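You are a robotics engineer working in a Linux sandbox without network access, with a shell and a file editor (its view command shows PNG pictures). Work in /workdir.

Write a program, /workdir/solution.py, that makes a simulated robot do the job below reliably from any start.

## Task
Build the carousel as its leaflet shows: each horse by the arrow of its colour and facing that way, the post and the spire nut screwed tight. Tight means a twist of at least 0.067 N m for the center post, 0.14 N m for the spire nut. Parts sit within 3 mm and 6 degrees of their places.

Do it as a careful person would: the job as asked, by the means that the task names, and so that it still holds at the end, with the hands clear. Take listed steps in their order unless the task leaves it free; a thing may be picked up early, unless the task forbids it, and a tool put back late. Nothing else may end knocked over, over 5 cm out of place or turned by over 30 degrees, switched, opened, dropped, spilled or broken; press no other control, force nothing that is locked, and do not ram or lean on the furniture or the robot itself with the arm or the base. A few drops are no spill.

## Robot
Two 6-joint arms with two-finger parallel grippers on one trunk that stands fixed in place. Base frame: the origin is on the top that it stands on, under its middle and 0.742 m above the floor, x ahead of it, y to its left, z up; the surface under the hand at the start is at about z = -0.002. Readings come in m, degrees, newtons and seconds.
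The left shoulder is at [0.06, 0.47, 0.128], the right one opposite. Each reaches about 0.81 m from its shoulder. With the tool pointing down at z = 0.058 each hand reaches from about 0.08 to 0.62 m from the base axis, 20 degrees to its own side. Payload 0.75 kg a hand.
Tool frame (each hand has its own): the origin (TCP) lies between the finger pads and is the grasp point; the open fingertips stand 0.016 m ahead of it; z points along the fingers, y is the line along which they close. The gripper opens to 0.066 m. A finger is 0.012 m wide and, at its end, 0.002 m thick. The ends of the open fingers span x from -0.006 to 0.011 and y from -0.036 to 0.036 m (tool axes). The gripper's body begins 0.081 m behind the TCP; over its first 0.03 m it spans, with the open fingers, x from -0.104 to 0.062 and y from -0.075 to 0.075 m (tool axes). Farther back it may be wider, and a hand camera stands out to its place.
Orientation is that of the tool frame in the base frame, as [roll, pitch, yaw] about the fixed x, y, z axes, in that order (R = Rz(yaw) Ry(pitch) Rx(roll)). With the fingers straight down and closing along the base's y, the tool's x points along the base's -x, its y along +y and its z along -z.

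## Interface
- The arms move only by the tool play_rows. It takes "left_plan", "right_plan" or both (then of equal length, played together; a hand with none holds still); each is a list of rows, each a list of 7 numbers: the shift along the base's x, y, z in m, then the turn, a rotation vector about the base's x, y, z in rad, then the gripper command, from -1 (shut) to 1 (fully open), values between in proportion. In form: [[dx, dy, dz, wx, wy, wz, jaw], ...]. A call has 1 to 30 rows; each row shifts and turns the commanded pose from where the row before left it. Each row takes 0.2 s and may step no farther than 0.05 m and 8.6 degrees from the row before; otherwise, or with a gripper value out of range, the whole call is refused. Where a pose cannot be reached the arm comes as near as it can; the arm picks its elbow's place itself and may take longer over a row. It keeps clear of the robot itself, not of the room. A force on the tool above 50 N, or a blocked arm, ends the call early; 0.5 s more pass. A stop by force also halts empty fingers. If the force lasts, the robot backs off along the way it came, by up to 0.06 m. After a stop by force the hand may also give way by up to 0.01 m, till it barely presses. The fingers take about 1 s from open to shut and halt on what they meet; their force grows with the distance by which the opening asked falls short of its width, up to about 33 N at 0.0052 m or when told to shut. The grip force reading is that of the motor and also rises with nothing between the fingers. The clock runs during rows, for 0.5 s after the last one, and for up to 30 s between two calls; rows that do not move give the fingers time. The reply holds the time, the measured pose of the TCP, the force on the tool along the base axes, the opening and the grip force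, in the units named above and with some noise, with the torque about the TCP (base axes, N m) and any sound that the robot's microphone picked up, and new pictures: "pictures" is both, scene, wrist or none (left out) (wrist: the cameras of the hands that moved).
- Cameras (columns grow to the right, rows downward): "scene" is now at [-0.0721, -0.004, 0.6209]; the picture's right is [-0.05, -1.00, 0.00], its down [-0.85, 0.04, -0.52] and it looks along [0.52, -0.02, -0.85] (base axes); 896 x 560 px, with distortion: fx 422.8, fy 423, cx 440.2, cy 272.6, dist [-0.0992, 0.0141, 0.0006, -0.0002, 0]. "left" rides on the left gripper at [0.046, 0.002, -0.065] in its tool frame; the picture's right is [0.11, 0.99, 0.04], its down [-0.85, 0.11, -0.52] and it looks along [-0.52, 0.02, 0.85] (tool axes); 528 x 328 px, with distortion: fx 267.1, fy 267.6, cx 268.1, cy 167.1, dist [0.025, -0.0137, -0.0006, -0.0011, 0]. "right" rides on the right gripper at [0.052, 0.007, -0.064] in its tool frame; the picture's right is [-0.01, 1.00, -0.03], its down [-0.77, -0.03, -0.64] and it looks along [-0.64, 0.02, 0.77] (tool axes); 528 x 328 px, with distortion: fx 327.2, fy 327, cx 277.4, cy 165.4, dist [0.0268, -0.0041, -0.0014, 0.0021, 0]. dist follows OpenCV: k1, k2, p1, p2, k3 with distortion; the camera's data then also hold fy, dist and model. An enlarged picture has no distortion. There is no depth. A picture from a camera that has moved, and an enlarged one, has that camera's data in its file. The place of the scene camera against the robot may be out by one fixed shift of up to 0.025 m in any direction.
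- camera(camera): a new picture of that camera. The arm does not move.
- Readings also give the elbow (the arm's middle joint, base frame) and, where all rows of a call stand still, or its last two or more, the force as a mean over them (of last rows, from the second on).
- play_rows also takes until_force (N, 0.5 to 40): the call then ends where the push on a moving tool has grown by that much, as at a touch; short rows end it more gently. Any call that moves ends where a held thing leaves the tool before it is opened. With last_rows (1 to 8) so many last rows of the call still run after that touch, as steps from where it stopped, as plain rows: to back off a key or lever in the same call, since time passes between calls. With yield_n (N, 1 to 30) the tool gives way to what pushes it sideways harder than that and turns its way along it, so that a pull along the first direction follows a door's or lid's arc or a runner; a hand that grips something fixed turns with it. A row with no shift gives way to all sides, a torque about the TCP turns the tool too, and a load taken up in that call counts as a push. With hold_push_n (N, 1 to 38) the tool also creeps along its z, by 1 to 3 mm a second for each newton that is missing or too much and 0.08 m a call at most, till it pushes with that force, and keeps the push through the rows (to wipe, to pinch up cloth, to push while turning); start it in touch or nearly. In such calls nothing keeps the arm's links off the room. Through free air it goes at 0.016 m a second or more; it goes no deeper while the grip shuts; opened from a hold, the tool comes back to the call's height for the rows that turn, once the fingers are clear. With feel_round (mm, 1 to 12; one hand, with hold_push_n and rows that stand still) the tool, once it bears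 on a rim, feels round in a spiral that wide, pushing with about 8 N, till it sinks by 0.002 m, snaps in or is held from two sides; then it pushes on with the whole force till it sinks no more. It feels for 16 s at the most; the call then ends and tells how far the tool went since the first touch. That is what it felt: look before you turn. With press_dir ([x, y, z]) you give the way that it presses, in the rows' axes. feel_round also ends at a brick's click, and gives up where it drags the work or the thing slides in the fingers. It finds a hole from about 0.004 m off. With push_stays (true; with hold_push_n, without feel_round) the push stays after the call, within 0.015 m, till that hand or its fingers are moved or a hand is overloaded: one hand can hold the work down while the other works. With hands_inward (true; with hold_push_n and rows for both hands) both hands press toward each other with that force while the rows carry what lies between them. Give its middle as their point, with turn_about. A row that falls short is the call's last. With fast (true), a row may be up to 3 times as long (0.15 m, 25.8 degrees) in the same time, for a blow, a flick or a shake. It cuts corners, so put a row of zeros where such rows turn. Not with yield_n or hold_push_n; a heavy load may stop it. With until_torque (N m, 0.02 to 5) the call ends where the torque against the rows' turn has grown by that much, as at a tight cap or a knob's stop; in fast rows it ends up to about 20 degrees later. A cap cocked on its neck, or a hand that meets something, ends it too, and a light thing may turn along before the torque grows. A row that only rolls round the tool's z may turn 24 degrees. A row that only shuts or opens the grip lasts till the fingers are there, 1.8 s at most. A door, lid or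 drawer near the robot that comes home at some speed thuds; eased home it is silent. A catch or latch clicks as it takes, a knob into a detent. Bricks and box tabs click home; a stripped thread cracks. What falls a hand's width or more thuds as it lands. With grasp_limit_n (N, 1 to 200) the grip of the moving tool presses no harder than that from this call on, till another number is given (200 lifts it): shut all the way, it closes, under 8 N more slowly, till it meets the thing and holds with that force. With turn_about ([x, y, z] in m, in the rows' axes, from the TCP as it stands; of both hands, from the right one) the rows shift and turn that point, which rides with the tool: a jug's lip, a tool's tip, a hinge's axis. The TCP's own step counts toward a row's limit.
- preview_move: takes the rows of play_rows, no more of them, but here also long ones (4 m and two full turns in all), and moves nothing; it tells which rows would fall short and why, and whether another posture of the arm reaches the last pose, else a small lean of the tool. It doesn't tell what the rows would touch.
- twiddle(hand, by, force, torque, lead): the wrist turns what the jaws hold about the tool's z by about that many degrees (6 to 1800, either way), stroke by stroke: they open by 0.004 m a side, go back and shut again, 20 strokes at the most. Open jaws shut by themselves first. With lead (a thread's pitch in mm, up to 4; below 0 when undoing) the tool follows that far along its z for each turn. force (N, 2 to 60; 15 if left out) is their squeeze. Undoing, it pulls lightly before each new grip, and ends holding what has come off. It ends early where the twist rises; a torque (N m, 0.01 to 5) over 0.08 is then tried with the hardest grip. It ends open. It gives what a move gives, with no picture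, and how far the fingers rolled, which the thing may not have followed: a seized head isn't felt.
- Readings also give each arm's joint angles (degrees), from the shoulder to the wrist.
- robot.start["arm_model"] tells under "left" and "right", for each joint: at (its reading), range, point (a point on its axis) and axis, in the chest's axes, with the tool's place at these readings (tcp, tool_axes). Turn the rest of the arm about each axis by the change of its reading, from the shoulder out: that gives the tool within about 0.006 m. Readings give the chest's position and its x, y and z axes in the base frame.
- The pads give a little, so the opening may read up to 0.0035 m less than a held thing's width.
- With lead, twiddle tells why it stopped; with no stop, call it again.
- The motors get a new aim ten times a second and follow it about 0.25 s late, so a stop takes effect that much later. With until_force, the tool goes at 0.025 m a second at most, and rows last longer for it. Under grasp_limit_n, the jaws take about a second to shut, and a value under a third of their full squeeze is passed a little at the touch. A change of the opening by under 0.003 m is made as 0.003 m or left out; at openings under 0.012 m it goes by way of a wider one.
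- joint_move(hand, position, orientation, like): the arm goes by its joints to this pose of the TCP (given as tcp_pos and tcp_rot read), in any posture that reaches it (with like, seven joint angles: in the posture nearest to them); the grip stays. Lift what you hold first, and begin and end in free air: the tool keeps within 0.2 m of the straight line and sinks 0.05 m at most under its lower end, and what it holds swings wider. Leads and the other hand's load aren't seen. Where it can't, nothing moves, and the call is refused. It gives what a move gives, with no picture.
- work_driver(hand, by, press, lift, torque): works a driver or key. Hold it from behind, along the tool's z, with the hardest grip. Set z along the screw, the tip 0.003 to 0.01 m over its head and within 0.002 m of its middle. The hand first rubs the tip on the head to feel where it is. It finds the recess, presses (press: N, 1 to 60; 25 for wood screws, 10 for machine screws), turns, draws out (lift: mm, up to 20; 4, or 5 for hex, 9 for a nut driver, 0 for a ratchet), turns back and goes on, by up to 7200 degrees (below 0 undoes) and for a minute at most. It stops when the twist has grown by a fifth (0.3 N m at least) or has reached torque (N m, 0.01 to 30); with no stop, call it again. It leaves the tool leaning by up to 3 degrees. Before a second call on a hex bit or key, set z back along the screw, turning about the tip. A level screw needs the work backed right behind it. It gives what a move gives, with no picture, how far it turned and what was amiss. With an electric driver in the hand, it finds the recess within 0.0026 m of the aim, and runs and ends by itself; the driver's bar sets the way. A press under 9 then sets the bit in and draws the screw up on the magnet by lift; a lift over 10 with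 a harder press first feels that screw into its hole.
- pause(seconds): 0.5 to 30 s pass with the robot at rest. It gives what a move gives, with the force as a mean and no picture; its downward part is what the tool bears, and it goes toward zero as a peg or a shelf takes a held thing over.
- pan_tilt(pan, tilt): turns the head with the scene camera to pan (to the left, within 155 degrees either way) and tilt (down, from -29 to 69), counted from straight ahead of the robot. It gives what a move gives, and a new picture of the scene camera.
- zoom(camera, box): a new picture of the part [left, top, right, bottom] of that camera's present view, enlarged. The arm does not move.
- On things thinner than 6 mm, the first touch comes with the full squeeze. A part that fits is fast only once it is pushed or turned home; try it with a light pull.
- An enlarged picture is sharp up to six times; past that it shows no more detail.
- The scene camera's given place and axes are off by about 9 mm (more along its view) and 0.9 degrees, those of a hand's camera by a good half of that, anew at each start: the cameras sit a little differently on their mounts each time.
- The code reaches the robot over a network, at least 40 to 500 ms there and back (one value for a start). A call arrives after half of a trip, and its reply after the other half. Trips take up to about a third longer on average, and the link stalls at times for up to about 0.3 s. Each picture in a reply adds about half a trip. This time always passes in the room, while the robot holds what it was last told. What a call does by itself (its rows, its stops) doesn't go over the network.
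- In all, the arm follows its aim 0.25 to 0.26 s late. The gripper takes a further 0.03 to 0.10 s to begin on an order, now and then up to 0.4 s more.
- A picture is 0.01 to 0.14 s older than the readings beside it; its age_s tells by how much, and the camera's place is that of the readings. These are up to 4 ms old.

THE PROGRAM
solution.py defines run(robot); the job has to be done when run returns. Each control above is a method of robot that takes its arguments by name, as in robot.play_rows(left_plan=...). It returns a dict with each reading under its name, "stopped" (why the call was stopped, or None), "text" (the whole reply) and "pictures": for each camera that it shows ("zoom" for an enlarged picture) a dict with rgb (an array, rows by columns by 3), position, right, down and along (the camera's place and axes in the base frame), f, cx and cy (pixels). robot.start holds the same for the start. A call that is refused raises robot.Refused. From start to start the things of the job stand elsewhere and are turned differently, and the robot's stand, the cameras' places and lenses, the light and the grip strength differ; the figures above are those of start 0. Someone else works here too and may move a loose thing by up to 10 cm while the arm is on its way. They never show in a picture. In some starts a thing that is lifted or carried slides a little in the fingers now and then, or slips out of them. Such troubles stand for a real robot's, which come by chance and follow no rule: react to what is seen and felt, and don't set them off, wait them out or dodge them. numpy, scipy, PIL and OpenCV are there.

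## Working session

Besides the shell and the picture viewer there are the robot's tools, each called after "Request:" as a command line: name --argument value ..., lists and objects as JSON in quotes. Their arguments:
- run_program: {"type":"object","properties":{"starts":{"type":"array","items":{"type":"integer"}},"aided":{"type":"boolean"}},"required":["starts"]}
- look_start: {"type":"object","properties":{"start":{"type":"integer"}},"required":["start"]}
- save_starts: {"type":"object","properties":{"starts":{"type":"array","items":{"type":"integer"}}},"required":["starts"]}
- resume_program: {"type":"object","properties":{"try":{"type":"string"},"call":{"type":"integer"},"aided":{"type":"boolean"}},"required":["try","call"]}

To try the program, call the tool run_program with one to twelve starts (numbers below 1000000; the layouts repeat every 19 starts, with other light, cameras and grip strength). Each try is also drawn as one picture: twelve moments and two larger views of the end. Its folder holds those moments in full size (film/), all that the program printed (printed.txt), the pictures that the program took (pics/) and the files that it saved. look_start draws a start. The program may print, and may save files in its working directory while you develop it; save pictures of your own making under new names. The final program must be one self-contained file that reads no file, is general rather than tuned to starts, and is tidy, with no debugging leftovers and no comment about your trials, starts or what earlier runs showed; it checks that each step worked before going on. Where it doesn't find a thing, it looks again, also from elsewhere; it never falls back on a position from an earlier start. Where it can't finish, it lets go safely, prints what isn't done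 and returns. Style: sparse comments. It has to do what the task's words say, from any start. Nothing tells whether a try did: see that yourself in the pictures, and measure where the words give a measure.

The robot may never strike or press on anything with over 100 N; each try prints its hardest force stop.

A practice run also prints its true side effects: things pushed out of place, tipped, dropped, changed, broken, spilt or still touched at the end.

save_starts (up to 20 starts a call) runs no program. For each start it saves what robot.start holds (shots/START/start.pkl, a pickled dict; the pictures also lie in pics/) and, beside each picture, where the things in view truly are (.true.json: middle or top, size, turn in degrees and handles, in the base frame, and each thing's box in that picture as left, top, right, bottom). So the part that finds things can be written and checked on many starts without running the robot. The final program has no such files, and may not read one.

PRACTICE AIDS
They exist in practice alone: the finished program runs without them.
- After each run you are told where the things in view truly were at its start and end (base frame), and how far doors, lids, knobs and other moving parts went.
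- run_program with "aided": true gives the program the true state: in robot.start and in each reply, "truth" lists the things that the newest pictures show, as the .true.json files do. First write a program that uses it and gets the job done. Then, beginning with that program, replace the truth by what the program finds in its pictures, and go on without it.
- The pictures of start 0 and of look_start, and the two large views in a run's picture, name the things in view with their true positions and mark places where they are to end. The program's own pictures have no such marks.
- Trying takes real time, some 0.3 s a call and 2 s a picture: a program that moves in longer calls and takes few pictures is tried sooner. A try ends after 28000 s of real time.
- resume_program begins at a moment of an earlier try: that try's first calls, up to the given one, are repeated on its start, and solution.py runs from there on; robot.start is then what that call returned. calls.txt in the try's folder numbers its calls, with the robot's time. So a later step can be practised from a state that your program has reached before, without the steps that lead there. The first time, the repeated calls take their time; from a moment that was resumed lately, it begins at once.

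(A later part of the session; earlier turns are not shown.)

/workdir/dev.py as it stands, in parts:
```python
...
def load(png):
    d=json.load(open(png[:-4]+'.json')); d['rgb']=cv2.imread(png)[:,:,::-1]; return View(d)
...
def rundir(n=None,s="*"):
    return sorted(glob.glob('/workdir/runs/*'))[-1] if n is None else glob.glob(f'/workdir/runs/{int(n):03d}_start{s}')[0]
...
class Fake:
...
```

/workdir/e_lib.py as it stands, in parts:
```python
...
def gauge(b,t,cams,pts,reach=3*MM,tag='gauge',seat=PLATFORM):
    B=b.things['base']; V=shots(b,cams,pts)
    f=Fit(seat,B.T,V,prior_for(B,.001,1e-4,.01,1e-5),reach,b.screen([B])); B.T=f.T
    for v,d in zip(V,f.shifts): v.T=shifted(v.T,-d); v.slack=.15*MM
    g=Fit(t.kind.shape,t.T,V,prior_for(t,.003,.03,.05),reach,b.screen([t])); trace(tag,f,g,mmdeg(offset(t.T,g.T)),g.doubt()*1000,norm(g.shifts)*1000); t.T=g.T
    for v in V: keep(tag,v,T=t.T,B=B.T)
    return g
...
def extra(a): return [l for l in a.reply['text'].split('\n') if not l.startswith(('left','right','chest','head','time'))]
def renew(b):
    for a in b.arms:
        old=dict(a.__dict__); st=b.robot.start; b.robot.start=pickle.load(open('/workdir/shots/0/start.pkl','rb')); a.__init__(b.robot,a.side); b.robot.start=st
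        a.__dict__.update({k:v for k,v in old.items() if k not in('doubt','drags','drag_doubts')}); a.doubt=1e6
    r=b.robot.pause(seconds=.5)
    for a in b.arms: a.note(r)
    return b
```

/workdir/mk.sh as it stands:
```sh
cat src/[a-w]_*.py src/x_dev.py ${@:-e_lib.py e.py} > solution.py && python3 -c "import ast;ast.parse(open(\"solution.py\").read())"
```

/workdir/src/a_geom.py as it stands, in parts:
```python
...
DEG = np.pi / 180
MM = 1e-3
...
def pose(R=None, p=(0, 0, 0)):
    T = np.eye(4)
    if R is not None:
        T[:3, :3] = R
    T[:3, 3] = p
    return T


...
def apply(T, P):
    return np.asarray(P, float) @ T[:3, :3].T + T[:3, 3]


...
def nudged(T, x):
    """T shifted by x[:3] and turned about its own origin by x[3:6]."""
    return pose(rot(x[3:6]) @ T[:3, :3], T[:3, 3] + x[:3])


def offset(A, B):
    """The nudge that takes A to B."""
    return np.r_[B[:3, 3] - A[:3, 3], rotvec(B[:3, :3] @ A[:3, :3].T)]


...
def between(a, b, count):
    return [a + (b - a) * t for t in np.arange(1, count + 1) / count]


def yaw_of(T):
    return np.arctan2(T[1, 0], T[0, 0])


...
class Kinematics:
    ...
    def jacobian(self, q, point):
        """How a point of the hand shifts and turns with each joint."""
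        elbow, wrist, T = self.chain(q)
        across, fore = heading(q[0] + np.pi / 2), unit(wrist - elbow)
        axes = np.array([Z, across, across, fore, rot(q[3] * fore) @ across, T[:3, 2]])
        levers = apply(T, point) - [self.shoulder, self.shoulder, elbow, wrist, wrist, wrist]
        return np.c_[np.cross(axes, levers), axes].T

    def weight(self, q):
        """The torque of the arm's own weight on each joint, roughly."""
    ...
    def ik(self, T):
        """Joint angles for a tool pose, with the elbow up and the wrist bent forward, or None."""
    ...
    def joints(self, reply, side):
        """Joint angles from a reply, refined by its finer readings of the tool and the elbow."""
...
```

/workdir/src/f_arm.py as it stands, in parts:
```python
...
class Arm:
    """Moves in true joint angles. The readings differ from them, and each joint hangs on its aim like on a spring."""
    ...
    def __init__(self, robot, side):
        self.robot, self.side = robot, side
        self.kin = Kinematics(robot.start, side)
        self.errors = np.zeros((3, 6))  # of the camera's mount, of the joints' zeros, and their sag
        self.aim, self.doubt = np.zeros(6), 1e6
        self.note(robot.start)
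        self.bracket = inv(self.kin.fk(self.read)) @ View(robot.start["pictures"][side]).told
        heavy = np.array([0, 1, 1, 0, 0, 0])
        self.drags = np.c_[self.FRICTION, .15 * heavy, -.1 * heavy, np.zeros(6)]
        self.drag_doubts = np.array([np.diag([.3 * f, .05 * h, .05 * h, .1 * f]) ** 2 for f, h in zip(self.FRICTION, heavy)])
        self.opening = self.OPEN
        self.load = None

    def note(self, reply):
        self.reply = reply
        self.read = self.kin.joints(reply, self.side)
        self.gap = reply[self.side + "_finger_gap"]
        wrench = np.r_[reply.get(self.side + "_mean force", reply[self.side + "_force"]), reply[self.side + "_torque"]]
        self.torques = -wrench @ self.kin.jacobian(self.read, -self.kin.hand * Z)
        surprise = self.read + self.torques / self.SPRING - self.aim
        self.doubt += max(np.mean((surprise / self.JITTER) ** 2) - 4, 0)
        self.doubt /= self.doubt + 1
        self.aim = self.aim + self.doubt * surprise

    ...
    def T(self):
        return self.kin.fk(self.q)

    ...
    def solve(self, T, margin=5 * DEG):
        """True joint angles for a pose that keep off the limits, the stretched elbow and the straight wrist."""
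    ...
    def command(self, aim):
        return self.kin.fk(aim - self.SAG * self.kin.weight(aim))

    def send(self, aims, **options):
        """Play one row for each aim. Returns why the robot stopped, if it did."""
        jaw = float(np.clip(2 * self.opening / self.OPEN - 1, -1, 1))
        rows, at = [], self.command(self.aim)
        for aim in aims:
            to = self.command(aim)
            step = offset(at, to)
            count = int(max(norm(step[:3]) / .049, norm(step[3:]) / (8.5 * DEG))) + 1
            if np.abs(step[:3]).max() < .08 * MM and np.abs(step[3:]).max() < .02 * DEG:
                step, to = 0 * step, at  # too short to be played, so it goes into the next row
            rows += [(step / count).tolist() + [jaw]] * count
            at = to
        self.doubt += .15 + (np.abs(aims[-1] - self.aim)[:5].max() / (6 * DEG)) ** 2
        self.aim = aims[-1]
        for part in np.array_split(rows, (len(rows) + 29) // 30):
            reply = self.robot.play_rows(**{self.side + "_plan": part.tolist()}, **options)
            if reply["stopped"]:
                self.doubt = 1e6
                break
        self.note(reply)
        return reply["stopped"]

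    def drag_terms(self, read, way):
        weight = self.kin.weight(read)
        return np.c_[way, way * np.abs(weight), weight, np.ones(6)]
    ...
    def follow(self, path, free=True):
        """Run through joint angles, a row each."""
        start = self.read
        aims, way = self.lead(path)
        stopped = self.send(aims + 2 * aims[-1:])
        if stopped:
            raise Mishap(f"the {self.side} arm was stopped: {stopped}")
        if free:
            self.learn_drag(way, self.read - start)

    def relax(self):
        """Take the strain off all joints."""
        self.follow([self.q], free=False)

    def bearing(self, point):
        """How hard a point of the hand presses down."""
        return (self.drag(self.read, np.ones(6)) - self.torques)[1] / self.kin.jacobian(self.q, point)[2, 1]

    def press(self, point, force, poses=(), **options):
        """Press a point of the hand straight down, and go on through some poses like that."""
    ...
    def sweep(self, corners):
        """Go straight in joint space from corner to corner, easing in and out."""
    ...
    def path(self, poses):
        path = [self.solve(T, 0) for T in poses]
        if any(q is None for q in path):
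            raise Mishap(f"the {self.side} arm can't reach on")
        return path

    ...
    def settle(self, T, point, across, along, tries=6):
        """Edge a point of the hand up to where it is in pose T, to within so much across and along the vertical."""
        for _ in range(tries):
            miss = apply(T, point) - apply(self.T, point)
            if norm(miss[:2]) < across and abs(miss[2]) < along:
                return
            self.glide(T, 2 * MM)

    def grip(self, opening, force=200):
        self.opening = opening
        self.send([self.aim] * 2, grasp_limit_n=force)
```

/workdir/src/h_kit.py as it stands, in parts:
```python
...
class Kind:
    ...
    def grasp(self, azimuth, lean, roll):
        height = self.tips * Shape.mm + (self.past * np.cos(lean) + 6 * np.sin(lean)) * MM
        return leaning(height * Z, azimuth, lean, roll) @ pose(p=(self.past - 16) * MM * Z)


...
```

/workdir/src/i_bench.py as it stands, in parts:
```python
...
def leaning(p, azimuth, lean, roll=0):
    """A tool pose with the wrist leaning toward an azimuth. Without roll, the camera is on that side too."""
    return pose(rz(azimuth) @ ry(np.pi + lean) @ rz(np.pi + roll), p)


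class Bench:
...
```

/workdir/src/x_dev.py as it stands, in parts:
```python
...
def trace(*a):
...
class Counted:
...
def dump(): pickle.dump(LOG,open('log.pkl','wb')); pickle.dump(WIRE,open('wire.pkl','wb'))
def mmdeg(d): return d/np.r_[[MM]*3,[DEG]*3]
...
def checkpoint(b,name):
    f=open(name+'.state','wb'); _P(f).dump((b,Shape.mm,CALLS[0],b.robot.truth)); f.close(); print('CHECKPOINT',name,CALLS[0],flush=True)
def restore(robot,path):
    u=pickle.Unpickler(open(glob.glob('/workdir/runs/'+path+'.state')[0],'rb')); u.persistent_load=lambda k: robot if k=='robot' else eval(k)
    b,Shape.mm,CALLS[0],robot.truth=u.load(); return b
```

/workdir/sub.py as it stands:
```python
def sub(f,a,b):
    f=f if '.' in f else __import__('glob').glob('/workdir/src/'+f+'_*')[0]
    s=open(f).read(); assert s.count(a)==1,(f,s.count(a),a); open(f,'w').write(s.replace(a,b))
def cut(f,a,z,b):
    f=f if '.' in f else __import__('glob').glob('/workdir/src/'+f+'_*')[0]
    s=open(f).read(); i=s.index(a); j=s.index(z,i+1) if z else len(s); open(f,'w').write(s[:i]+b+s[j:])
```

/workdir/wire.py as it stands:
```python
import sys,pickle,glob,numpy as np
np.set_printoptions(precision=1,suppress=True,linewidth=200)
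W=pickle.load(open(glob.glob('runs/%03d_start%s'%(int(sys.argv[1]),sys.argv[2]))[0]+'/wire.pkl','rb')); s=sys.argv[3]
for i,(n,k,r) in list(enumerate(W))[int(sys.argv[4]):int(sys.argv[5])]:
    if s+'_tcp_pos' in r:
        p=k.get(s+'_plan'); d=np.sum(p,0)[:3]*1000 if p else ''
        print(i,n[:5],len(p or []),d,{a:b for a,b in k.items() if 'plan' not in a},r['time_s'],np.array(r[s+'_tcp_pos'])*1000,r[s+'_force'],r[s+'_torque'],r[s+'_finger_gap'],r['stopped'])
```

Request:
resume_program --try "020_start0" --call 117 --aided true

```text
start 0: the program ran to its end; ended at 372 s after 54 calls; force stops 0; side effects: mb post is still touched; picture: runs/022_start0/film.png
truly, at the start (base frame, m): carousel base middle [0.336, 0.009, 0.034], turned -102.0 degrees; white carousel horse middle [0.153, 0.357, 0.056], turned 9.0 degrees; blue carousel horse middle [0.183, 0.171, 0.056], turned 9.0 degrees; yellow carousel horse middle [0.161, 0.311, 0.056], turned 9.0 degrees; black carousel horse middle [0.19, 0.124, 0.056], turned 9.0 degrees; pink carousel horse middle [0.168, 0.264, 0.056], turned 9.0 degrees; green carousel horse middle [0.175, 0.217, 0.056], turned 9.0 degrees; mirror drum middle [0.35, 0.308, 0.051], turned -136.0 degrees; ceiling disc middle [0.325, -0.194, 0.015], turned -78.0 degrees; striped canopy middle [0.317, -0.417, 0.021], turned 33.0 degrees; canopy collar middle [0.494, -0.195, 0.004], turned 9.0 degrees; center post middle [0.289, 0.183, 0.093], turned 150.0 degrees; spire nut middle [0.469, -0.127, 0.009], turned 145.0 degrees; post holder middle [0.289, 0.183, 0.014], turned -92.0 degrees; horse holder middle [0.17, 0.24, 0.008], turned -81.0 degrees; carousel leaflet middle [0.632, -0.068, 0.127], turned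 -80.0 degrees
truly, at the end (base frame, m): carousel base middle [0.335, 0.01, 0.034], turned -104.0 degrees; white carousel horse middle [0.153, 0.357, 0.056], turned 9.0 degrees; blue carousel horse middle [0.183, 0.17, 0.056], turned 9.0 degrees; yellow carousel horse middle [0.161, 0.31, 0.056], turned 9.0 degrees; black carousel horse middle [0.19, 0.124, 0.056], turned 9.0 degrees; pink carousel horse middle [0.168, 0.264, 0.056], turned 9.0 degrees; green carousel horse middle [0.287, 0.048, 0.097], turned -134.0 degrees; mirror drum middle [0.35, 0.308, 0.051], turned -136.0 degrees; ceiling disc middle [0.325, -0.194, 0.015], turned -78.0 degrees; striped canopy middle [0.317, -0.417, 0.021], turned 33.0 degrees; canopy collar middle [0.494, -0.195, 0.004], turned 9.0 degrees; center post middle [0.327, 0.012, 0.148], turned 144.0 degrees; spire nut middle [0.469, -0.127, 0.009], turned 145.0 degrees; post holder middle [0.289, 0.183, 0.014], turned -92.0 degrees; carousel leaflet middle [0.632, -0.068, 0.127], turned -80.0 degrees; horse holder middle [0.17, 0.24, 0.008], turned -81.0 degrees
0.49 107.91] roll -2.3 bear -0.1 [-0.04  0.05 -0.03]
c127 gauge [#1 0.89 0.77 n501 st4] [#2 0.86 0.77 n147 st0] [ 0.23 -0.16 -0.15 -0.04 -0.13  0.  ] [0.16 0.17 0.21] [0.04 0.04]
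c127 height 2.99 [-0.89  0.63  0.   -0.   -0.   -0.93]
c128 turn [-1.08 -0.08 98.09] roll 117.7 bear 1.7 [-0.14 -0.33  0.06]
c131 back [-0.03 -0.04 94.4 ] roll -2.1 bear -5.2 [ 0.02 -0.01 -0.07]
c133 turn [-0.    0.05 93.15] roll 117.4 bear -0.3 [0.05 0.06 0.02]
c136 back [  0.75   0.54 105.05] roll -2.4 bear -0.8 [ 0.02 -0.19 -0.03]
c138 turn [ -0.37  -0.2  101.28] roll 117.5 bear 4.6 [-0.17 -0.02  0.04]
c141 back [  0.33  -0.27 104.94] roll -2.6 bear -1.0 [-0.07 -0.31 -0.02]
c144 gauge [#3 0.91 0.76 n505 st1] [#4 0.88 0.80 n150 st0] [ 0.01  0.02  0.06  0.06 -0.03  0.  ] [0.16 0.17 0.2 ] [0.04 0.04]
c144 height 1.76 [-1.07  0.96  0.   -0.   -0.   -1.42]
c145 turn [ 0.03 -0.79 95.73] roll 117.2 bear 1.4 [ 0.08 -0.03  0.05]
c148 back [  0.28   0.83 103.42] roll -2.6 bear -0.7 [ 0.12  0.26 -0.05]
c150 turn [-0.23  0.23 97.04] roll 117.3 bear 6.9 [0.06 0.45 0.05]
c153 back [ 1.93 -1.6  93.09] roll -2.5 bear -3.4 [ 0.09 -0.14 -0.07]
c155 turn [ 1.65 -1.74 93.16] roll -2.8 bear -1.9 [-0.01 -0.4   0.02] stopped in row 4 (left hand): the torque grew by the amount asked; the commanded pose is now the measured one
c157 gauge [#5 0.91 0.77 n502 st1] [#6 0.91 0.80 n148 st0] [-0.01  0.01  0.05  0.02  0.06  0.  ] [0.16 0.17 0.2 ] [0.04 0.04]
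c157 height 0.95 [-1.19  1.17  0.   -0.   -0.   -2.01]
CHECKPOINT down 157
c159 press [ 1.66 -2.22 92.96] roll -2.8 bear 15.3 [ 0.14  0.87 -0.05]
c160 twist [ 1.98 -2.8  93.38] roll -1.5 bear 16.0 [-0.04  1.26  0.03]
c161 twist [ 1.95 -2.69 93.26] roll 0.7 bear 15.5 [-0.2   0.72  0.04]
c162 twist [ 1.81 -2.73 93.35] roll 2.8 bear 14.8 [-0.26  0.44  0.07]
c163 twist [ 1.77 -2.66 93.34] roll 5.0 bear 15.6 [-0.34  0.61  0.07]
c165 gauge [#7 0.89 0.76 n498 st0] [#8 0.92 0.82 n150 st0] [-0.01 -0.03 -0.03  0.05  0.09  0.  ] [0.16 0.17 0.2 ] [0.04 0.04]
c165 height 0.92 [-1.1   1.03  0.   -0.    0.   -2.04]
c166 twist [ 1.69 -2.64 93.35] roll 6.9 bear 15.3 [-0.42  0.53  0.06]
c167 twist [ 1.6  -2.66 93.3 ] roll 8.9 bear 14.5 [-0.55  0.17  0.04]
c168 twist [ 1.49 -2.66 93.29] roll 11.1 bear 14.6 [-0.56  0.26  0.06]
c169 twist [ 1.48 -2.79 93.3 ] roll 13.0 bear 13.4 [-0.53  0.16  0.04]
c171 gauge [#9 0.91 0.76 n499 st0] [#10 0.91 0.79 n146 st0] [ 0.    0.02 -0.07 -0.07  0.1   0.  ] [0.16 0.17 0.2 ] [0.04 0.04]
c171 height 0.85 [-1.05  0.94  0.   -0.    0.   -1.98]
```

```bash
cd /workdir && head -12 runs/022_start0/printed.txt | grep -v gauge | cut -c1-200
```

```text
c119 relax [  0.64  -2.56 109.98] roll -2.4 bear -6.8 [-0.01 -0.37  0.04]
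c121 turn [ 0.38  0.5  92.95] roll 117.5 bear 0.1 [-0.1   0.6   0.04]
c124 back [ -0.52   0.49 107.91] roll -2.3 bear -0.1 [-0.04  0.05 -0.03]
c127 height 2.99 [-0.89  0.63  0.   -0.   -0.   -0.93]
c128 turn [-1.08 -0.08 98.09] roll 117.7 bear 1.7 [-0.14 -0.33  0.06]
c131 back [-0.03 -0.04 94.4 ] roll -2.1 bear -5.2 [ 0.02 -0.01 -0.07]
c133 turn [-0.    0.05 93.15] roll 117.4 bear -0.3 [0.05 0.06 0.02]
c136 back [  0.75   0.54 105.05] roll -2.4 bear -0.8 [ 0.02 -0.19 -0.03]
c138 turn [ -0.37  -0.2  101.28] roll 117.5 bear 4.6 [-0.17 -0.02  0.04]
c141 back [  0.33  -0.27 104.94] roll -2.6 bear -1.0 [-0.07 -0.31 -0.02]
```

```bash
cd /workdir && python3 wire.py 22 0 left 0 22; python3 - <<'E'
import pickle,numpy as np
np.set_printoptions(precision=2,suppress=True,linewidth=200)
W=pickle.load(open('/workdir/runs/022_start0/wire.pkl','rb'))
for i in (1,6): print(np.array(W[i][1]['left_plan'])[:7]*[1e3,1e3,1e3,57.3,57.3,57.3,1])
E
```

```text
0 pause 0  {'seconds': 0.5} 247.7 [325.4   9.1 170.7] [-2.1, 3.6, 5.7] [-0.34, -0.18, 0.02] 0.0155 None
1 play_ 4 [-0.1 -0.8 23.5] {} 249.1 [326.    6.8 176.8] [10.5, -17.4, 5.0] [0.32, 0.18, 0.04] 0.0153 None
2 play_ 2 [0. 0. 0.] {'grasp_limit_n': 10} 250.1 [325.8   6.5 176.8] [-1.6, 2.9, -4.1] [-0.09, -0.2, 0.04] 0.016 None
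3 play_ 26 [ -0.1   1.8 -28.5] {'until_torque': 0.06} 259.5 [325.8   9.5 159.7] [-9.9, 16.2, -6.2] [-0.47, -0.38, 0.04] 0.0162 None
4 play_ 4 [1.  0.4 9.9] {} 260.8 [325.8   9.5 159.7] [13.5, -23.9, 10.9] [0.44, 0.03, 0.01] 0.0162 None
5 play_ 2 [0. 0. 0.] {'grasp_limit_n': 200} 262.0 [325.8   9.5 159.7] [0.6, -3.5, -1.0] [-0.26, -0.22, 0.0] 0.0262 None
6 play_ 18 [-0.9 -1.8  5.4] {} 266.2 [324.7   9.8 174.7] [-8.2, 15.3, -5.3] [-0.02, -0.06, -0.03] 0.0262 None
7 play_ 2 [0. 0. 0.] {'grasp_limit_n': 10} 268.0 [324.6   9.7 174.7] [-9.5, 14.9, 0.4] [-0.02, -0.14, -0.01] 0.0161 None
10 play_ 26 [ -0.7   0.1 -10.9] {'until_torque': 0.06} 275.4 [323.4   9.7 165. ] [-3.5, 4.8, 2.0] [0.35, 0.05, 0.05] 0.0162 None
11 play_ 4 [-1.2  0.9 14.4] {} 276.8 [323.5   9.7 165.1] [-5.2, 8.9, -10.1] [0.1, 0.28, -0.02] 0.0162 None
12 play_ 2 [0. 0. 0.] {'grasp_limit_n': 200} 278.0 [324.2   9.3 166.9] [-8.2, 14.1, -8.4] [-0.34, -0.07, 0.02] 0.0262 None
13 play_ 18 [-0.2 -0.6 -6.6] {} 282.2 [324.4   9.8 161.2] [-5.0, 9.8, -6.1] [0.0, 0.01, -0.07] 0.0262 None
14 play_ 2 [0. 0. 0.] {'grasp_limit_n': 10} 283.9 [324.4   9.8 161.2] [2.0, -3.2, -0.6] [0.24, -0.03, 0.06] 0.0162 None
15 play_ 26 [  0.8   0.6 -12.2] {'until_torque': 0.06} 294.1 [324.6   9.8 159.9] [6.7, -10.0, 8.4] [-0.08, 0.01, 0.02] 0.0162 None
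16 play_ 4 [ 0.2 -1.  12.4] {} 295.5 [324.6   9.9 160. ] [-10.1, 16.9, -5.8] [-0.22, -0.32, 0.01] 0.0162 None
17 play_ 2 [0. 0. 0.] {'grasp_limit_n': 200} 296.7 [324.4   9.6 161.9] [-7.4, 12.8, -8.7] [-0.08, -0.2, 0.02] 0.0262 None
18 play_ 18 [0.7 0.6 0.3] {} 300.9 [325.1  10.3 171.8] [-5.6, 9.7, -2.6] [0.15, 0.11, -0.03] 0.0262 None
19 play_ 2 [0. 0. 0.] {'grasp_limit_n': 10} 302.6 [324.6  10.2 172. ] [-7.2, 13.4, -0.1] [0.1, -0.01, 0.02] 0.0161 None
20 play_ 26 [ -0.7  -0.  -11.2] {'until_torque': 0.06} 312.9 [324.2   9.6 168.1] [-5.8, 8.3, 3.2] [0.1, -0.13, 0.04] 0.0161 None
21 play_ 4 [ 0.4  1.  21. ] {} 314.2 [324.2   9.7 168.2] [-9.9, 16.1, -11.5] [-0.37, -0.08, 0.0] 0.0161 None
[[-0.14 -0.77 23.47 -2.64 -1.51  0.04 -1.  ]
 [ 0.   -0.    0.   -0.   -0.    0.   -1.  ]
 [ 0.   -0.    0.   -0.   -0.    0.   -1.  ]
 [ 0.   -0.    0.   -0.   -0.    0.   -1.  ]]
[[ -0.37  -0.42  13.43  -1.36  -0.79   0.21  -0.21]
 [ -0.94   0.52  10.83  -0.84   0.53   7.95  -0.21]
 [  0.24  -1.8  -19.06   1.66   1.32   7.88  -0.21]
 [  0.01  -0.01   0.02  -0.11   0.3    7.99  -0.21]
 [  0.01  -0.01   0.02  -0.11   0.3    7.99  -0.21]
 [  0.01  -0.01   0.02  -0.11   0.3    7.99  -0.21]
 [  0.01  -0.01   0.02  -0.11   0.3    7.99  -0.21]]
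```

```bash
cd /workdir && cat > e.py <<'E'
def run(robot):
    r=Counted(robot); b=Bench(r); a=b.arms[0]
    try:
        a.sweep([a.solve(leaning([.33,.03,.26],2.1,0))]); J=a.kin.jacobian(a.read,0*Z); d=np.linalg.solve(J,[0,0,.026,0,0,0])
        for n in (1,2,3,5,8,16):
            out=[]
            for i in range(8):
                s=(-1)**i; z=a.T[2,3]; to=a.aim+s*(d*.3+np.array([0,-2.05,.75*np.sign(d[2]),0,.4*np.sign(d[4]),0])*DEG)
                a.send(between(a.aim,to,n)+[to]*2); out.append(((a.T[2,3]-z)*1000,*a.torques[[1,2,4]]))
            o=np.array(out)[2:]; trace(n,o[::2].mean(0),o[1::2].mean(0),o[::2].std(0),o[1::2].std(0))
    finally: dump()
E
sh mk.sh
```

```text
(no output)
```

Request:
resume_program --try "014_start0" --call 2 --aided true

```text
start 0: the program crashed; ended at 9 s after 0 calls; force stops 0; side effects: none; picture: runs/023_start0/film.png
truly, at the start (base frame, m): carousel base middle [0.336, 0.009, 0.034], turned -102.0 degrees; white carousel horse middle [0.153, 0.357, 0.056], turned 9.0 degrees; blue carousel horse middle [0.183, 0.171, 0.056], turned 9.0 degrees; yellow carousel horse middle [0.161, 0.311, 0.056], turned 9.0 degrees; black carousel horse middle [0.19, 0.124, 0.056], turned 9.0 degrees; pink carousel horse middle [0.168, 0.264, 0.056], turned 9.0 degrees; green carousel horse middle [0.175, 0.217, 0.056], turned 9.0 degrees; mirror drum middle [0.35, 0.308, 0.051], turned -136.0 degrees; ceiling disc middle [0.325, -0.194, 0.015], turned -78.0 degrees; striped canopy middle [0.317, -0.417, 0.021], turned 33.0 degrees; canopy collar middle [0.494, -0.195, 0.004], turned 9.0 degrees; center post middle [0.289, 0.183, 0.093], turned 150.0 degrees; spire nut middle [0.469, -0.127, 0.009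], turned 145.0 degrees; post holder middle [0.289, 0.183, 0.014], turned -92.0 degrees; horse holder middle [0.17, 0.24, 0.008], turned -81.0 degrees; carousel leaflet middle [0.632, -0.068, 0.127], turned -80.0 degrees
truly, at the end (base frame, m): carousel base middle [0.336, 0.009, 0.034], turned -102.0 degrees; white carousel horse middle [0.153, 0.357, 0.056], turned 9.0 degrees; blue carousel horse middle [0.183, 0.171, 0.056], turned 9.0 degrees; yellow carousel horse middle [0.161, 0.311, 0.056], turned 9.0 degrees; black carousel horse middle [0.19, 0.124, 0.056], turned 9.0 degrees; pink carousel horse middle [0.168, 0.264, 0.056], turned 9.0 degrees; green carousel horse middle [0.175, 0.217, 0.056], turned 9.0 degrees; mirror drum middle [0.35, 0.308, 0.051], turned -136.0 degrees; ceiling disc middle [0.325, -0.194, 0.015], turned -78.0 degrees; striped canopy middle [0.317, -0.417, 0.021], turned 33.0 degrees; canopy collar middle [0.494, -0.195, 0.004], turned 9.0 degrees; center post middle [0.289, 0.183, 0.093], turned 150.0 degrees; spire nut middle [0.469, -0.127, 0.009], turned 145.0 degrees; horse holder middle [0.17, 0.24, 0.008], turned -81.0 degrees; post holder middle [0.289, 0.183, 0.014], turned -92.0 degrees
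Traceback (most recent call last):
  File "solution.py", line 1314, in run
    r=Counted(robot); b=Bench(r); a=b.arms[0]
                        ~~~~~^^^
  File "solution.py", line 997, in __init__
    self.arms = [Arm(robot, side) for side in ("left", "right")]
                 ~~~^^^^^^^^^^^^^
  File "solution.py", line 569, in __init__
    self.bracket = inv(self.kin.fk(self.read)) @ View(robot.start["pictures"][side]).told
                                                      ~~~~~~~~~~~~~~~~~~~~~~~^^^^^^
KeyError: 'left'
```

Request:
run_program --starts '[0]' --aided true

```text
start 0: the program crashed; ended at 0 s after 0 calls; force stops 0; side effects: none; picture: runs/024_start0/film.png
truly, at the start (base frame, m): carousel base middle [0.336, 0.009, 0.034], turned -102.0 degrees; white carousel horse middle [0.153, 0.357, 0.056], turned 9.0 degrees; blue carousel horse middle [0.183, 0.171, 0.056], turned 9.0 degrees; yellow carousel horse middle [0.161, 0.311, 0.056], turned 9.0 degrees; black carousel horse middle [0.19, 0.124, 0.056], turned 9.0 degrees; pink carousel horse middle [0.168, 0.264, 0.056], turned 9.0 degrees; green carousel horse middle [0.175, 0.217, 0.056], turned 9.0 degrees; mirror drum middle [0.35, 0.308, 0.051], turned -136.0 degrees; ceiling disc middle [0.325, -0.194, 0.015], turned -78.0 degrees; striped canopy middle [0.317, -0.417, 0.021], turned 33.0 degrees; canopy collar middle [0.494, -0.195, 0.004], turned 9.0 degrees; center post middle [0.289, 0.183, 0.093], turned 150.0 degrees; spire nut middle [0.469, -0.127, 0.009], turned 145.0 degrees; post holder middle [0.289, 0.183, 0.014], turned -92.0 degrees; horse holder middle [0.17, 0.24, 0.008], turned -81.0 degrees; carousel leaflet middle [0.632, -0.068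, 0.127], turned -80.0 degrees
truly, at the end (base frame, m): carousel base middle [0.336, 0.009, 0.034], turned -102.0 degrees; white carousel horse middle [0.153, 0.357, 0.056], turned 9.0 degrees; blue carousel horse middle [0.183, 0.171, 0.056], turned 9.0 degrees; yellow carousel horse middle [0.161, 0.311, 0.056], turned 9.0 degrees; black carousel horse middle [0.19, 0.124, 0.056], turned 9.0 degrees; pink carousel horse middle [0.168, 0.264, 0.056], turned 9.0 degrees; green carousel horse middle [0.175, 0.217, 0.056], turned 9.0 degrees; mirror drum middle [0.35, 0.308, 0.051], turned -136.0 degrees; ceiling disc middle [0.325, -0.194, 0.015], turned -78.0 degrees; striped canopy middle [0.317, -0.417, 0.021], turned 33.0 degrees; canopy collar middle [0.494, -0.195, 0.004], turned 9.0 degrees; center post middle [0.289, 0.183, 0.093], turned 150.0 degrees; spire nut middle [0.469, -0.127, 0.009], turned 145.0 degrees; post holder middle [0.289, 0.183, 0.014], turned -92.0 degrees; horse holder middle [0.17, 0.24, 0.008], turned -81.0 degrees; carousel leaflet middle [0.632, -0.068, 0.127], turned -80.0 degrees
Traceback (most recent call last):
  File "solution.py", line 1316, in run
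    a.sweep([a.solve(leaning([.33,.03,.26],2.1,0))]); J=a.kin.jacobian(a.read,0*Z); d=np.linalg.solve(J,[0,0,.026,0,0,0])
    ~~~~~~~^^^^^^^^^^^^^^^^^^^^^^^^^^^^^^^^^^^^^^^^^
  File "solution.py", line 705, in sweep
    poses = [self.kin.fk(q) for q in [a] + between(a, b, 6)]
                                           ~~~~~~~^^^^^^^^^
  File "solution.py", line 99, in between
    return [a + (b - a) * t for t in np.arange(1, count + 1) / count]
                 ~~^~~
TypeError: unsupported operand type(s) for -: 'NoneType' and 'float'
```

```bash
cd /workdir && sed -i 's/\[.33,.03,.26\]/[.32,.05,.19]/' e.py && sh mk.sh
```

```text
(no output)
```

Request:
run_program --starts '[0]' --aided true

```text
start 0: the program ran to its end; ended at 107 s after 49 calls; force stops 0; side effects: none; picture: runs/025_start0/film.png
truly, at the start (base frame, m): carousel base middle [0.336, 0.009, 0.034], turned -102.0 degrees; white carousel horse middle [0.153, 0.357, 0.056], turned 9.0 degrees; blue carousel horse middle [0.183, 0.171, 0.056], turned 9.0 degrees; yellow carousel horse middle [0.161, 0.311, 0.056], turned 9.0 degrees; black carousel horse middle [0.19, 0.124, 0.056], turned 9.0 degrees; pink carousel horse middle [0.168, 0.264, 0.056], turned 9.0 degrees; green carousel horse middle [0.175, 0.217, 0.056], turned 9.0 degrees; mirror drum middle [0.35, 0.308, 0.051], turned -136.0 degrees; ceiling disc middle [0.325, -0.194, 0.015], turned -78.0 degrees; striped canopy middle [0.317, -0.417, 0.021], turned 33.0 degrees; canopy collar middle [0.494, -0.195, 0.004], turned 9.0 degrees; center post middle [0.289, 0.183, 0.093], turned 150.0 degrees; spire nut middle [0.469, -0.127, 0.009], turned 145.0 degrees; post holder middle [0.289, 0.183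, 0.014], turned -92.0 degrees; horse holder middle [0.17, 0.24, 0.008], turned -81.0 degrees; carousel leaflet middle [0.632, -0.068, 0.127], turned -80.0 degrees
truly, at the end (base frame, m): carousel base middle [0.336, 0.009, 0.034], turned -102.0 degrees; white carousel horse middle [0.153, 0.357, 0.056], turned 9.0 degrees; blue carousel horse middle [0.183, 0.171, 0.056], turned 9.0 degrees; yellow carousel horse middle [0.161, 0.311, 0.056], turned 9.0 degrees; black carousel horse middle [0.19, 0.124, 0.056], turned 9.0 degrees; pink carousel horse middle [0.168, 0.264, 0.056], turned 9.0 degrees; green carousel horse middle [0.175, 0.217, 0.056], turned 9.0 degrees; mirror drum middle [0.35, 0.308, 0.051], turned -136.0 degrees; ceiling disc middle [0.325, -0.194, 0.015], turned -78.0 degrees; striped canopy middle [0.317, -0.417, 0.021], turned 33.0 degrees; canopy collar middle [0.494, -0.195, 0.004], turned 9.0 degrees; center post middle [0.289, 0.183, 0.093], turned 150.0 degrees; spire nut middle [0.469, -0.127, 0.009], turned 145.0 degrees; post holder middle [0.289, 0.183, 0.014], turned -92.0 degrees; horse holder middle [0.17, 0.24, 0.008], turned -81.0 degrees; carousel leaflet middle [0.632, -0.068, 0.127], turned -80.0 degrees
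c9 1 [11.33 -2.26 -2.05  0.31] [-10.78   1.     1.53  -0.33] [0.3  0.14 0.05 0.02] [2.3  0.28 0.1  0.03]
c17 2 [ 9.17 -3.05 -2.14  0.3 ] [-9.4   0.42  1.47 -0.32] [1.03 0.31 0.08 0.01] [1.62 0.16 0.04 0.02]
c25 3 [ 9.43 -2.62 -2.07  0.28] [-10.28   1.36   1.54  -0.12] [1.42 0.15 0.08 0.04] [1.82 0.2  0.09 0.17]
c33 5 [10.18 -2.79 -2.08  0.32] [-9.47  1.42  1.2  -0.09] [1.88 0.63 0.03 0.02] [2.09 0.35 0.43 0.27]
c41 8 [12.24 -2.66 -1.74  0.1 ] [-12.61   1.     1.55  -0.2 ] [1.77 0.48 0.44 0.16] [1.33 0.21 0.05 0.08]
c49 16 [10.41 -2.93 -1.34  0.18] [-10.35   1.14   1.5   -0.32] [2.15 0.23 1.12 0.19] [0.77 0.32 0.04 0.04]
```

```bash
cd /workdir && cat > t.py <<'E'
from dev import *
F=Fake(0); s='left'; a=Arm(F,s); k=a.kin
def obs(r):
    q=k.joints(r,s); J=k.jacobian(q,[0,0,-k.hand]); return q,-J.T@np.r_[r.get(s+'_mean force',r[s+'_force']),r[s+'_torque']]
for n in (22,):
    last=None
    for name,kw,r in pickle.load(open(rundir(n)+'/wire.pkl','rb'))[:34]:
        if s+'_tcp_pos' not in r: continue
        q,tau=obs(r); aim=q+tau/a.SPRING
        if last is not None:
            C=a.command(last[0])
            for row in kw.get(s+'_plan',[]): C=nudged(C,np.array(row[:6]))
            c=k.ik(C); c=c+a.SAG*k.weight(c)
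            print(len(kw.get(s+'_plan',[])),'cmd',(c-last[0])[[1,2,4]]/DEG,'seen',(aim-last[0])[[1,2,4]]/DEG,'moved',(q-last[1])[[1,2,4]]/DEG,'tau',tau[[1,2,4]],'fold %.1f'%((q[2]-k.bend)/DEG),r[s+'_finger_gap'],[l for l in r['text'].split('\n') if not l.startswith(('left','right','chest','head','time'))])
        last=aim,q
E
python3 t.py
```

```text
4 cmd [-2.22 -0.6  -0.21] seen [-2.65 -2.01 -0.27] moved [-0.05 -1.09  0.17] tau [-1.79 -1.75 -0.37] fold 30.1 0.0153 []
2 cmd [-0.01  0.    0.01] seen [0.07 0.31 0.24] moved [-0.01  0.02 -0.08] tau [-1.58 -0.48  0.18] fold 30.1 0.016 []
26 cmd [ 1.35  3.02 -1.45] seen [ 0.89  4.24 -2.43] moved [-0.54  4.24 -2.67] tau [ 1.86 -0.49  0.6 ] fold 34.3 0.0162 []
4 cmd [-1.21  0.23 -0.47] seen [-1.29  0.81 -0.9 ] moved [-0.15  0.29 -0.31] tau [-0.88  1.8  -0.4 ] fold 34.6 0.0162 []
2 cmd [-0.01  0.    0.01] seen [ 0.08 -0.27  0.42] moved [-0.01  0.01 -0.01] tau [-0.67  0.58  0.34] fold 34.6 0.0262 []
18 cmd [ 0.33 -1.57  1.08] seen [ 1.12 -3.29  2.54] moved [ 0.1  -3.08  2.71] tau [ 1.76 -0.35  0.05] fold 31.6 0.0262 []
2 cmd [-0.01  0.    0.01] seen [0.63 0.13 0.02] moved [ 0.   -0.   -0.01] tau [3.25 0.21 0.09] fold 31.6 0.0161 []
26 cmd [-0.62  3.13 -2.52] seen [ 0.52  0.6  -0.36] moved [ 0.75  0.56 -0.12] tau [ 2.71  0.4  -0.33] fold 32.1 0.0162 []
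4 cmd [-1.45 -0.24  0.27] seen [-1.99 -0.87  0.24] moved [ 0.07 -0.18  0.18] tau [-2.24 -2.62 -0.23] fold 31.9 0.0162 []
2 cmd [-0.01  0.    0.01] seen [ 0.62 -0.1   0.38] moved [-0.01 -0.33  0.05] tau [-0.72 -1.62  0.33] fold 31.6 0.0262 []
18 cmd [-0.9   2.91 -2.46] seen [-0.89  2.61 -2.33] moved [-0.81  2.56 -2.14] tau [-0.91 -1.4  -0.01] fold 34.2 0.0262 []
2 cmd [-0.01  0.    0.01] seen [-0.06  0.2  -0.11] moved [-0.  0. -0.] tau [-1.05 -0.5  -0.19] fold 34.2 0.0162 []
26 cmd [ 1.55 -0.46  0.67] seen [ 0.74  1.53 -0.68] moved [-0.39  0.92 -0.83] tau [1.66 2.17 0.06] fold 35.1 0.0162 []
4 cmd [-1.1  -0.45 -0.1 ] seen [ 0.06 -0.67  0.19] moved [-0.01 -0.01  0.02] tau [ 1.82 -0.77  0.35] fold 35.1 0.0162 []
2 cmd [-0.01  0.    0.01] seen [-1.13 -0.64  0.14] moved [-0.01 -0.35  0.25] tau [-0.89 -2.04  0.17] fold 34.7 0.0262 []
18 cmd [ 0.87 -1.59  1.56] seen [ 0.99 -1.64  1.47] moved [ 0.03 -1.96  1.67] tau [ 1.42 -0.67 -0.19] fold 32.8 0.0262 []
2 cmd [-0.01  0.    0.01] seen [0.49 0.16 0.1 ] moved [-0.01 -0.02  0.04] tau [ 2.63  0.09 -0.08] fold 32.8 0.0161 []
26 cmd [-0.02  2.12 -1.65] seen [ 1.06  0.33 -0.01] moved [ 0.4   0.05 -0.04] tau [ 4.22  1.34 -0.02] fold 32.8 0.0161 []
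4 cmd [-2.03 -0.47  0.12] seen [-2.31 -0.75  0.27] moved [-0.   -0.01  0.04] tau [-1.31 -1.91  0.36] fold 32.8 0.0161 []
2 cmd [-0.01  0.    0.01] seen [-0.1  -0.18  0.01] moved [-0.02 -0.14  0.04] tau [-1.52 -2.11  0.31] fold 32.7 0.026 []
18 cmd [ 0.86  0.39 -0.2 ] seen [ 0.74  0.8  -0.7 ] moved [-0.43  0.25 -0.33] tau [ 1.29  0.29 -0.31] fold 32.9 0.026 []
2 cmd [-0.01  0.    0.01] seen [ 0.04  0.45 -0.41] moved [-0.01  0.17 -0.38] tau [ 1.42  1.48 -0.36] fold 33.1 0.0162 []
26 cmd [ 0.62  1.16 -0.57] seen [ 0.95  0.98 -0.1 ] moved [ 0.48  0.75 -0.3 ] tau [ 2.53  2.51 -0.03] fold 33.8 0.0162 []
4 cmd [-1.26 -0.52  0.07] seen [-1.15 -0.5  -0.07] moved [-0.01  0.03 -0.  ] tau [-0.21  0.19 -0.13] fold 33.9 0.0162 []
2 cmd [-0.01  0.    0.01] seen [-0.5  -0.19 -0.16] moved [ 0.01 -0.01 -0.04] tau [-1.43 -0.6  -0.35] fold 33.8 0.0262 []
18 cmd [ 0.85 -1.25  1.36] seen [ 0.47 -0.34  0.8 ] moved [-0.73 -0.18  0.44] tau [ 1.44 -1.27  0.26] fold 33.7 0.0262 []
2 cmd [-0.01  0.    0.01] seen [ 0.71 -0.28  0.16] moved [ 0.01 -0.47  0.36] tau [ 3.11 -0.45 -0.07] fold 33.2 0.0161 []
26 cmd [ 0.15  1.57 -1.21] seen [2.01 0.07 0.54] moved [ 1.04 -0.18  0.24] tau [5.43 0.63 0.45] fold 33.0 0.0162 []
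4 cmd [-2.57 -0.25 -0.21] seen [-4.71  0.21 -0.86] moved [-0.26  0.42 -0.48] tau [-5.25 -0.31 -0.2 ] fold 33.4 0.0162 []
```

```bash
cd /workdir
python3 - <<'E'
from sub import *
sub('f',"        self.note(robot.start)\n","        self.note(robot.start)\n        self.find_aim()\n")
sub('f',"        surprise = self.read + self.torques","\n    def find_aim(self):\n        \"\"\"In free air the torques tell where the aim has drifted to.\"\"\"\n        surprise = self.read + self.torques")
sub('f','''                self.doubt = 1e6
                break
        self.note(reply)
''','''                break
        self.note(reply)
        if reply["stopped"]:
            self.aim, self.doubt = self.read + self.torques / self.SPRING, 1e3
''')
sub('f',"        if free:\n","        if free:\n            self.find_aim()\n")
cut('f','    def relax(','    def bearing(','')
sub('e_lib.py',"a.note(r)","a.note(r); a.find_aim()")
E
cat > e.py <<'E'
def run(robot):
    try: go(restore(Counted(robot),'022_start0/down'))
    finally: dump()
def go(b):
    a=b.arms[0]; t=b.things['post']; B=b.things['base']; S=B.T; B0=B.T
    cams=[b.scene,a.other.camera]; P=7*MM*Z
    def st(tag): trace(tag,(apply(a.T,P)-B.T[:3,3])*1000,'roll %.1f'%(a.q[5]/DEG),'lag %.2f'%((a.aim-a.read)[5]/DEG),'bear %.1f'%a.bearing(P),a.torques[3:],*extra(a))
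    pts=np.vstack([apply(t.T,[[0,0,.04]]),apply(S,[[.06,0,0],[-.06,0,0],[0,.06,0],[0,-.06,0]])])
    def G(az,z=0): return pose(p=t.T[:3,3]+z*Z)@t.kind.grasp(az,0,0)
    def arc(by,pace,keep):
        az=yaw_of(a.T); z=keep*(a.T-G(az))[2,3]; return [G(x,z) for x in between(az,az-by*DEG,int(abs(by)/pace))]
    def look():
        g=gauge(b,t,cams,pts); trace('height',t.local[2,3]*1000,mmdeg(offset(B0,B.T))); assert g.share>.5
    a.grip(.026); a.settle(G(yaw_of(a.T)),P,MM,2*MM); st('settled'); a.grip(0)
    for i in range(5):
        s=a.press(P,5,arc(120,6,1),until_torque=.13); st('turn')
        if s: break
        a.press(P,1)
        a.grip(.026); a.follow(a.path(arc(-120,8,1))); st('back'); a.settle(G(yaw_of(a.T)),P,MM,2*MM); a.grip(0); st('grip')
    t.local[2,3]=0; look(); checkpoint(b,'down')
    for f in (5,12,20):
        a.press(P,f); st('press')
        for i in range(3):
            a.send([a.aim+np.r_[0,0,0,0,0,k*DEG] for k in (1,2,2,2)]); st('twist')
        look()
E
sed -i "s/trace(tag,f,g,mmdeg(offset(t.T,g.T)),g.doubt()\*1000,norm(g.shifts)\*1000)/trace(tag,f,g,mmdeg(offset(t.T,g.T)))/" e_lib.py; sh mk.sh
```

```text
(no output)
```

Request:
resume_program --try "022_start0" --call 157 --aided true

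```text
start 0: the program ran to its end; ended at 481 s after 57 calls; force stops 1, the hardest at 50 N; side effects: mb post is still touched; picture: runs/026_start0/film.png
truly, at the start (base frame, m): carousel base middle [0.336, 0.009, 0.034], turned -102.0 degrees; white carousel horse middle [0.153, 0.357, 0.056], turned 9.0 degrees; blue carousel horse middle [0.183, 0.171, 0.056], turned 9.0 degrees; yellow carousel horse middle [0.161, 0.311, 0.056], turned 9.0 degrees; black carousel horse middle [0.19, 0.124, 0.056], turned 9.0 degrees; pink carousel horse middle [0.168, 0.264, 0.056], turned 9.0 degrees; green carousel horse middle [0.175, 0.217, 0.056], turned 9.0 degrees; mirror drum middle [0.35, 0.308, 0.051], turned -136.0 degrees; ceiling disc middle [0.325, -0.194, 0.015], turned -78.0 degrees; striped canopy middle [0.317, -0.417, 0.021], turned 33.0 degrees; canopy collar middle [0.494, -0.195, 0.004], turned 9.0 degrees; center post middle [0.289, 0.183, 0.093], turned 150.0 degrees; spire nut middle [0.469, -0.127, 0.009], turned 145.0 degrees; post holder middle [0.289, 0.183, 0.014], turned -92.0 degrees; horse holder middle [0.17, 0.24, 0.008], turned -81.0 degrees; carousel leaflet middle [0.632, -0.068, 0.127], turned -80.0 degrees
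truly, at the end (base frame, m): carousel base middle [0.338, 0.005, 0.035], turned -113.0 degrees; white carousel horse middle [0.153, 0.357, 0.056], turned 9.0 degrees; blue carousel horse middle [0.183, 0.17, 0.056], turned 9.0 degrees; yellow carousel horse middle [0.161, 0.31, 0.056], turned 9.0 degrees; black carousel horse middle [0.19, 0.124, 0.056], turned 9.0 degrees; pink carousel horse middle [0.168, 0.264, 0.056], turned 9.0 degrees; green carousel horse middle [0.297, 0.05, 0.097], turned -144.0 degrees; mirror drum middle [0.35, 0.308, 0.051], turned -136.0 degrees; ceiling disc middle [0.325, -0.194, 0.015], turned -78.0 degrees; striped canopy middle [0.317, -0.417, 0.021], turned 33.0 degrees; canopy collar middle [0.494, -0.195, 0.004], turned 9.0 degrees; center post middle [0.33, 0.009, 0.147], turned -109.0 degrees; spire nut middle [0.469, -0.127, 0.009], turned 145.0 degrees; post holder middle [0.289, 0.183, 0.014], turned -92.0 degrees; carousel leaflet middle [0.632, -0.068, 0.127], turned -80.0 degrees; horse holder middle [0.17, 0.24, 0.008], turned -81.0 degrees
c174 turn [-0.23 -1.09 96.75] roll 116.8 lag 0.35 bear 3.9 [0.08 0.33 0.14]
c177 back [ 0.32 -1.45 96.24] roll -3.1 lag -0.27 bear -9.7 [-0.05 -0.33 -0.03]
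c180 grip [  0.61  -0.67 100.35] roll -3.0 lag -0.03 bear -1.3 [-0.11 -0.35 -0.04]
c181 turn [ 1.22  0.72 95.19] roll 116.6 lag 0.61 bear 4.3 [-0.1   0.24  0.22]
c184 back [ 0.01  0.95 95.23] roll -3.4 lag -0.34 bear -9.7 [ 0.1   0.08 -0.06]
c188 grip [ 0.14 -0.62 99.85] roll -3.4 lag -0.09 bear 2.6 [-0.05  0.28  0.05]
c189 turn [ 0.93 -0.6  94.4 ] roll 116.3 lag 0.56 bear 5.1 [-0.08 -0.06  0.18]
c192 back [-0.43 -1.37 94.69] roll -3.7 lag -0.27 bear -9.8 [-0.01  0.09 -0.03]
c194 grip [  0.24   2.21 101.98] roll -3.6 lag 0.16 bear 0.1 [0.02 0.37 0.02]
c196 gauge [#1 0.33 0.30 n193 st5] [#2 0.88 0.83 n152 st0] [-0.09 -0.07  0.23 -0.05 -0.04 -0.  ]
c196 height 0.23 [ 1.17 -0.01  0.   -0.    0.   -1.01]
CHECKPOINT down 196
c197 press [ -0.93   2.14 101.82] roll -3.5 lag -0.03 bear 8.5 [-0.12  0.33  0.04]
c198 twist [ -0.93   1.95 101.82] roll -2.5 lag 0.95 bear 9.3 [ 0.03 -0.4   0.16]
c199 twist [ -0.8    1.37 101.88] roll -0.7 lag 1.16 bear 9.3 [ 0.   -0.42  0.22]
c200 twist [ -0.88   1.79 101.89] roll 1.1 lag 1.36 bear 6.5 [ 0.13 -0.3   0.15]
c202 gauge [#3 0.36 0.34 n207 st5] [#4 0.90 0.81 n150 st0] [ 0.    0.03 -0.01  0.    0.01 -0.  ]
c202 height 0.22 [ 1.89 -0.44  0.   -0.   -0.   -2.26]
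c203 press [-1.82  2.85 98.3 ] roll 0.9 lag 0.22 bear 18.2 [-0.03  0.13 -0.01]
c204 twist [-1.77  2.98 98.11] roll 2.2 lag 0.86 bear 17.1 [0.07 0.17 0.13]
c205 twist [-1.67  3.26 97.84] roll 4.2 lag 0.91 bear 17.2 [0.03 0.22 0.14]
c206 twist [-1.48  4.03 96.94] roll 6.7 lag 0.41 bear 18.6 [-0.14  0.33  0.07]
c208 gauge [#5 0.87 0.75 n469 st137] [#6 0.89 0.81 n147 st0] [ 0.1  -0.   -0.26  0.05 -0.02  0.  ]
c208 height -0.05 [ 2.64 -2.18  0.   -0.   -0.   -8.86]
c209 press [-2.47  5.73 95.34] roll 6.7 lag -0.02 bear 29.7 [ 0.17 -0.23 -0.02]
c210 twist [-2.51  6.12 95.33] roll 7.9 lag 0.82 bear 30.3 [-0.07 -0.4   0.09]
c211 twist [-2.18  6.85 95.32] roll 9.8 lag 0.88 bear 30.1 [-0.11 -0.71  0.19]
c212 twist [-2.31  7.36 95.74] roll 10.1 lag -0.19 bear -3.6 [-0.1  -1.29 -0.03] stops so far: 1, the hardest at 50 N stopped in row 3 (left hand): the force on the tool passed its limit at 50 N (the readings are from after the stop); the commanded pose is now the measured one
c214 gauge [#7 0.88 0.70 n453 st1] [#8 0.87 0.81 n145 st0] [ 0.03 -0.01  0.   -0.31 -0.14 -0.  ]
c214 height -0.04 [ 3.07 -3.04  0.   -0.   -0.   -9.18]
```

```bash
cd /workdir && head -8 runs/026_start0/printed.txt | grep -v gauge | cut -c1-200
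```

```text
c161 settled [ -0.43  -0.09 103.26] roll -3.0 lag 0.23 bear -6.0 [0.03 0.31 0.06]
c163 turn [  0.71  -0.35 102.27] roll 117.2 lag -0.06 bear 8.6 [-0.21  0.28  0.08]
c166 back [  0.14   0.9  104.44] roll -2.8 lag -0.38 bear 0.5 [ 0.09  0.29 -0.07]
c168 grip [  0.31  -0.51 101.88] roll -2.8 lag 0.04 bear 0.8 [-0.17 -0.41  0.01]
c169 turn [  0.49  -0.38 101.41] roll 117.1 lag 0.15 bear 9.3 [-0.13  0.38  0.13]
c172 back [ -0.13   0.74 102.18] roll -2.8 lag -0.38 bear -2.2 [ 0.07  0.3  -0.06]
c173 grip [ -0.22   0.28 102.29] roll -3.0 lag -0.17 bear -2.8 [ 0.04 -0.4  -0.03]
c174 turn [-0.23 -1.09 96.75] roll 116.8 lag 0.35 bear 3.9 [0.08 0.33 0.14]
```

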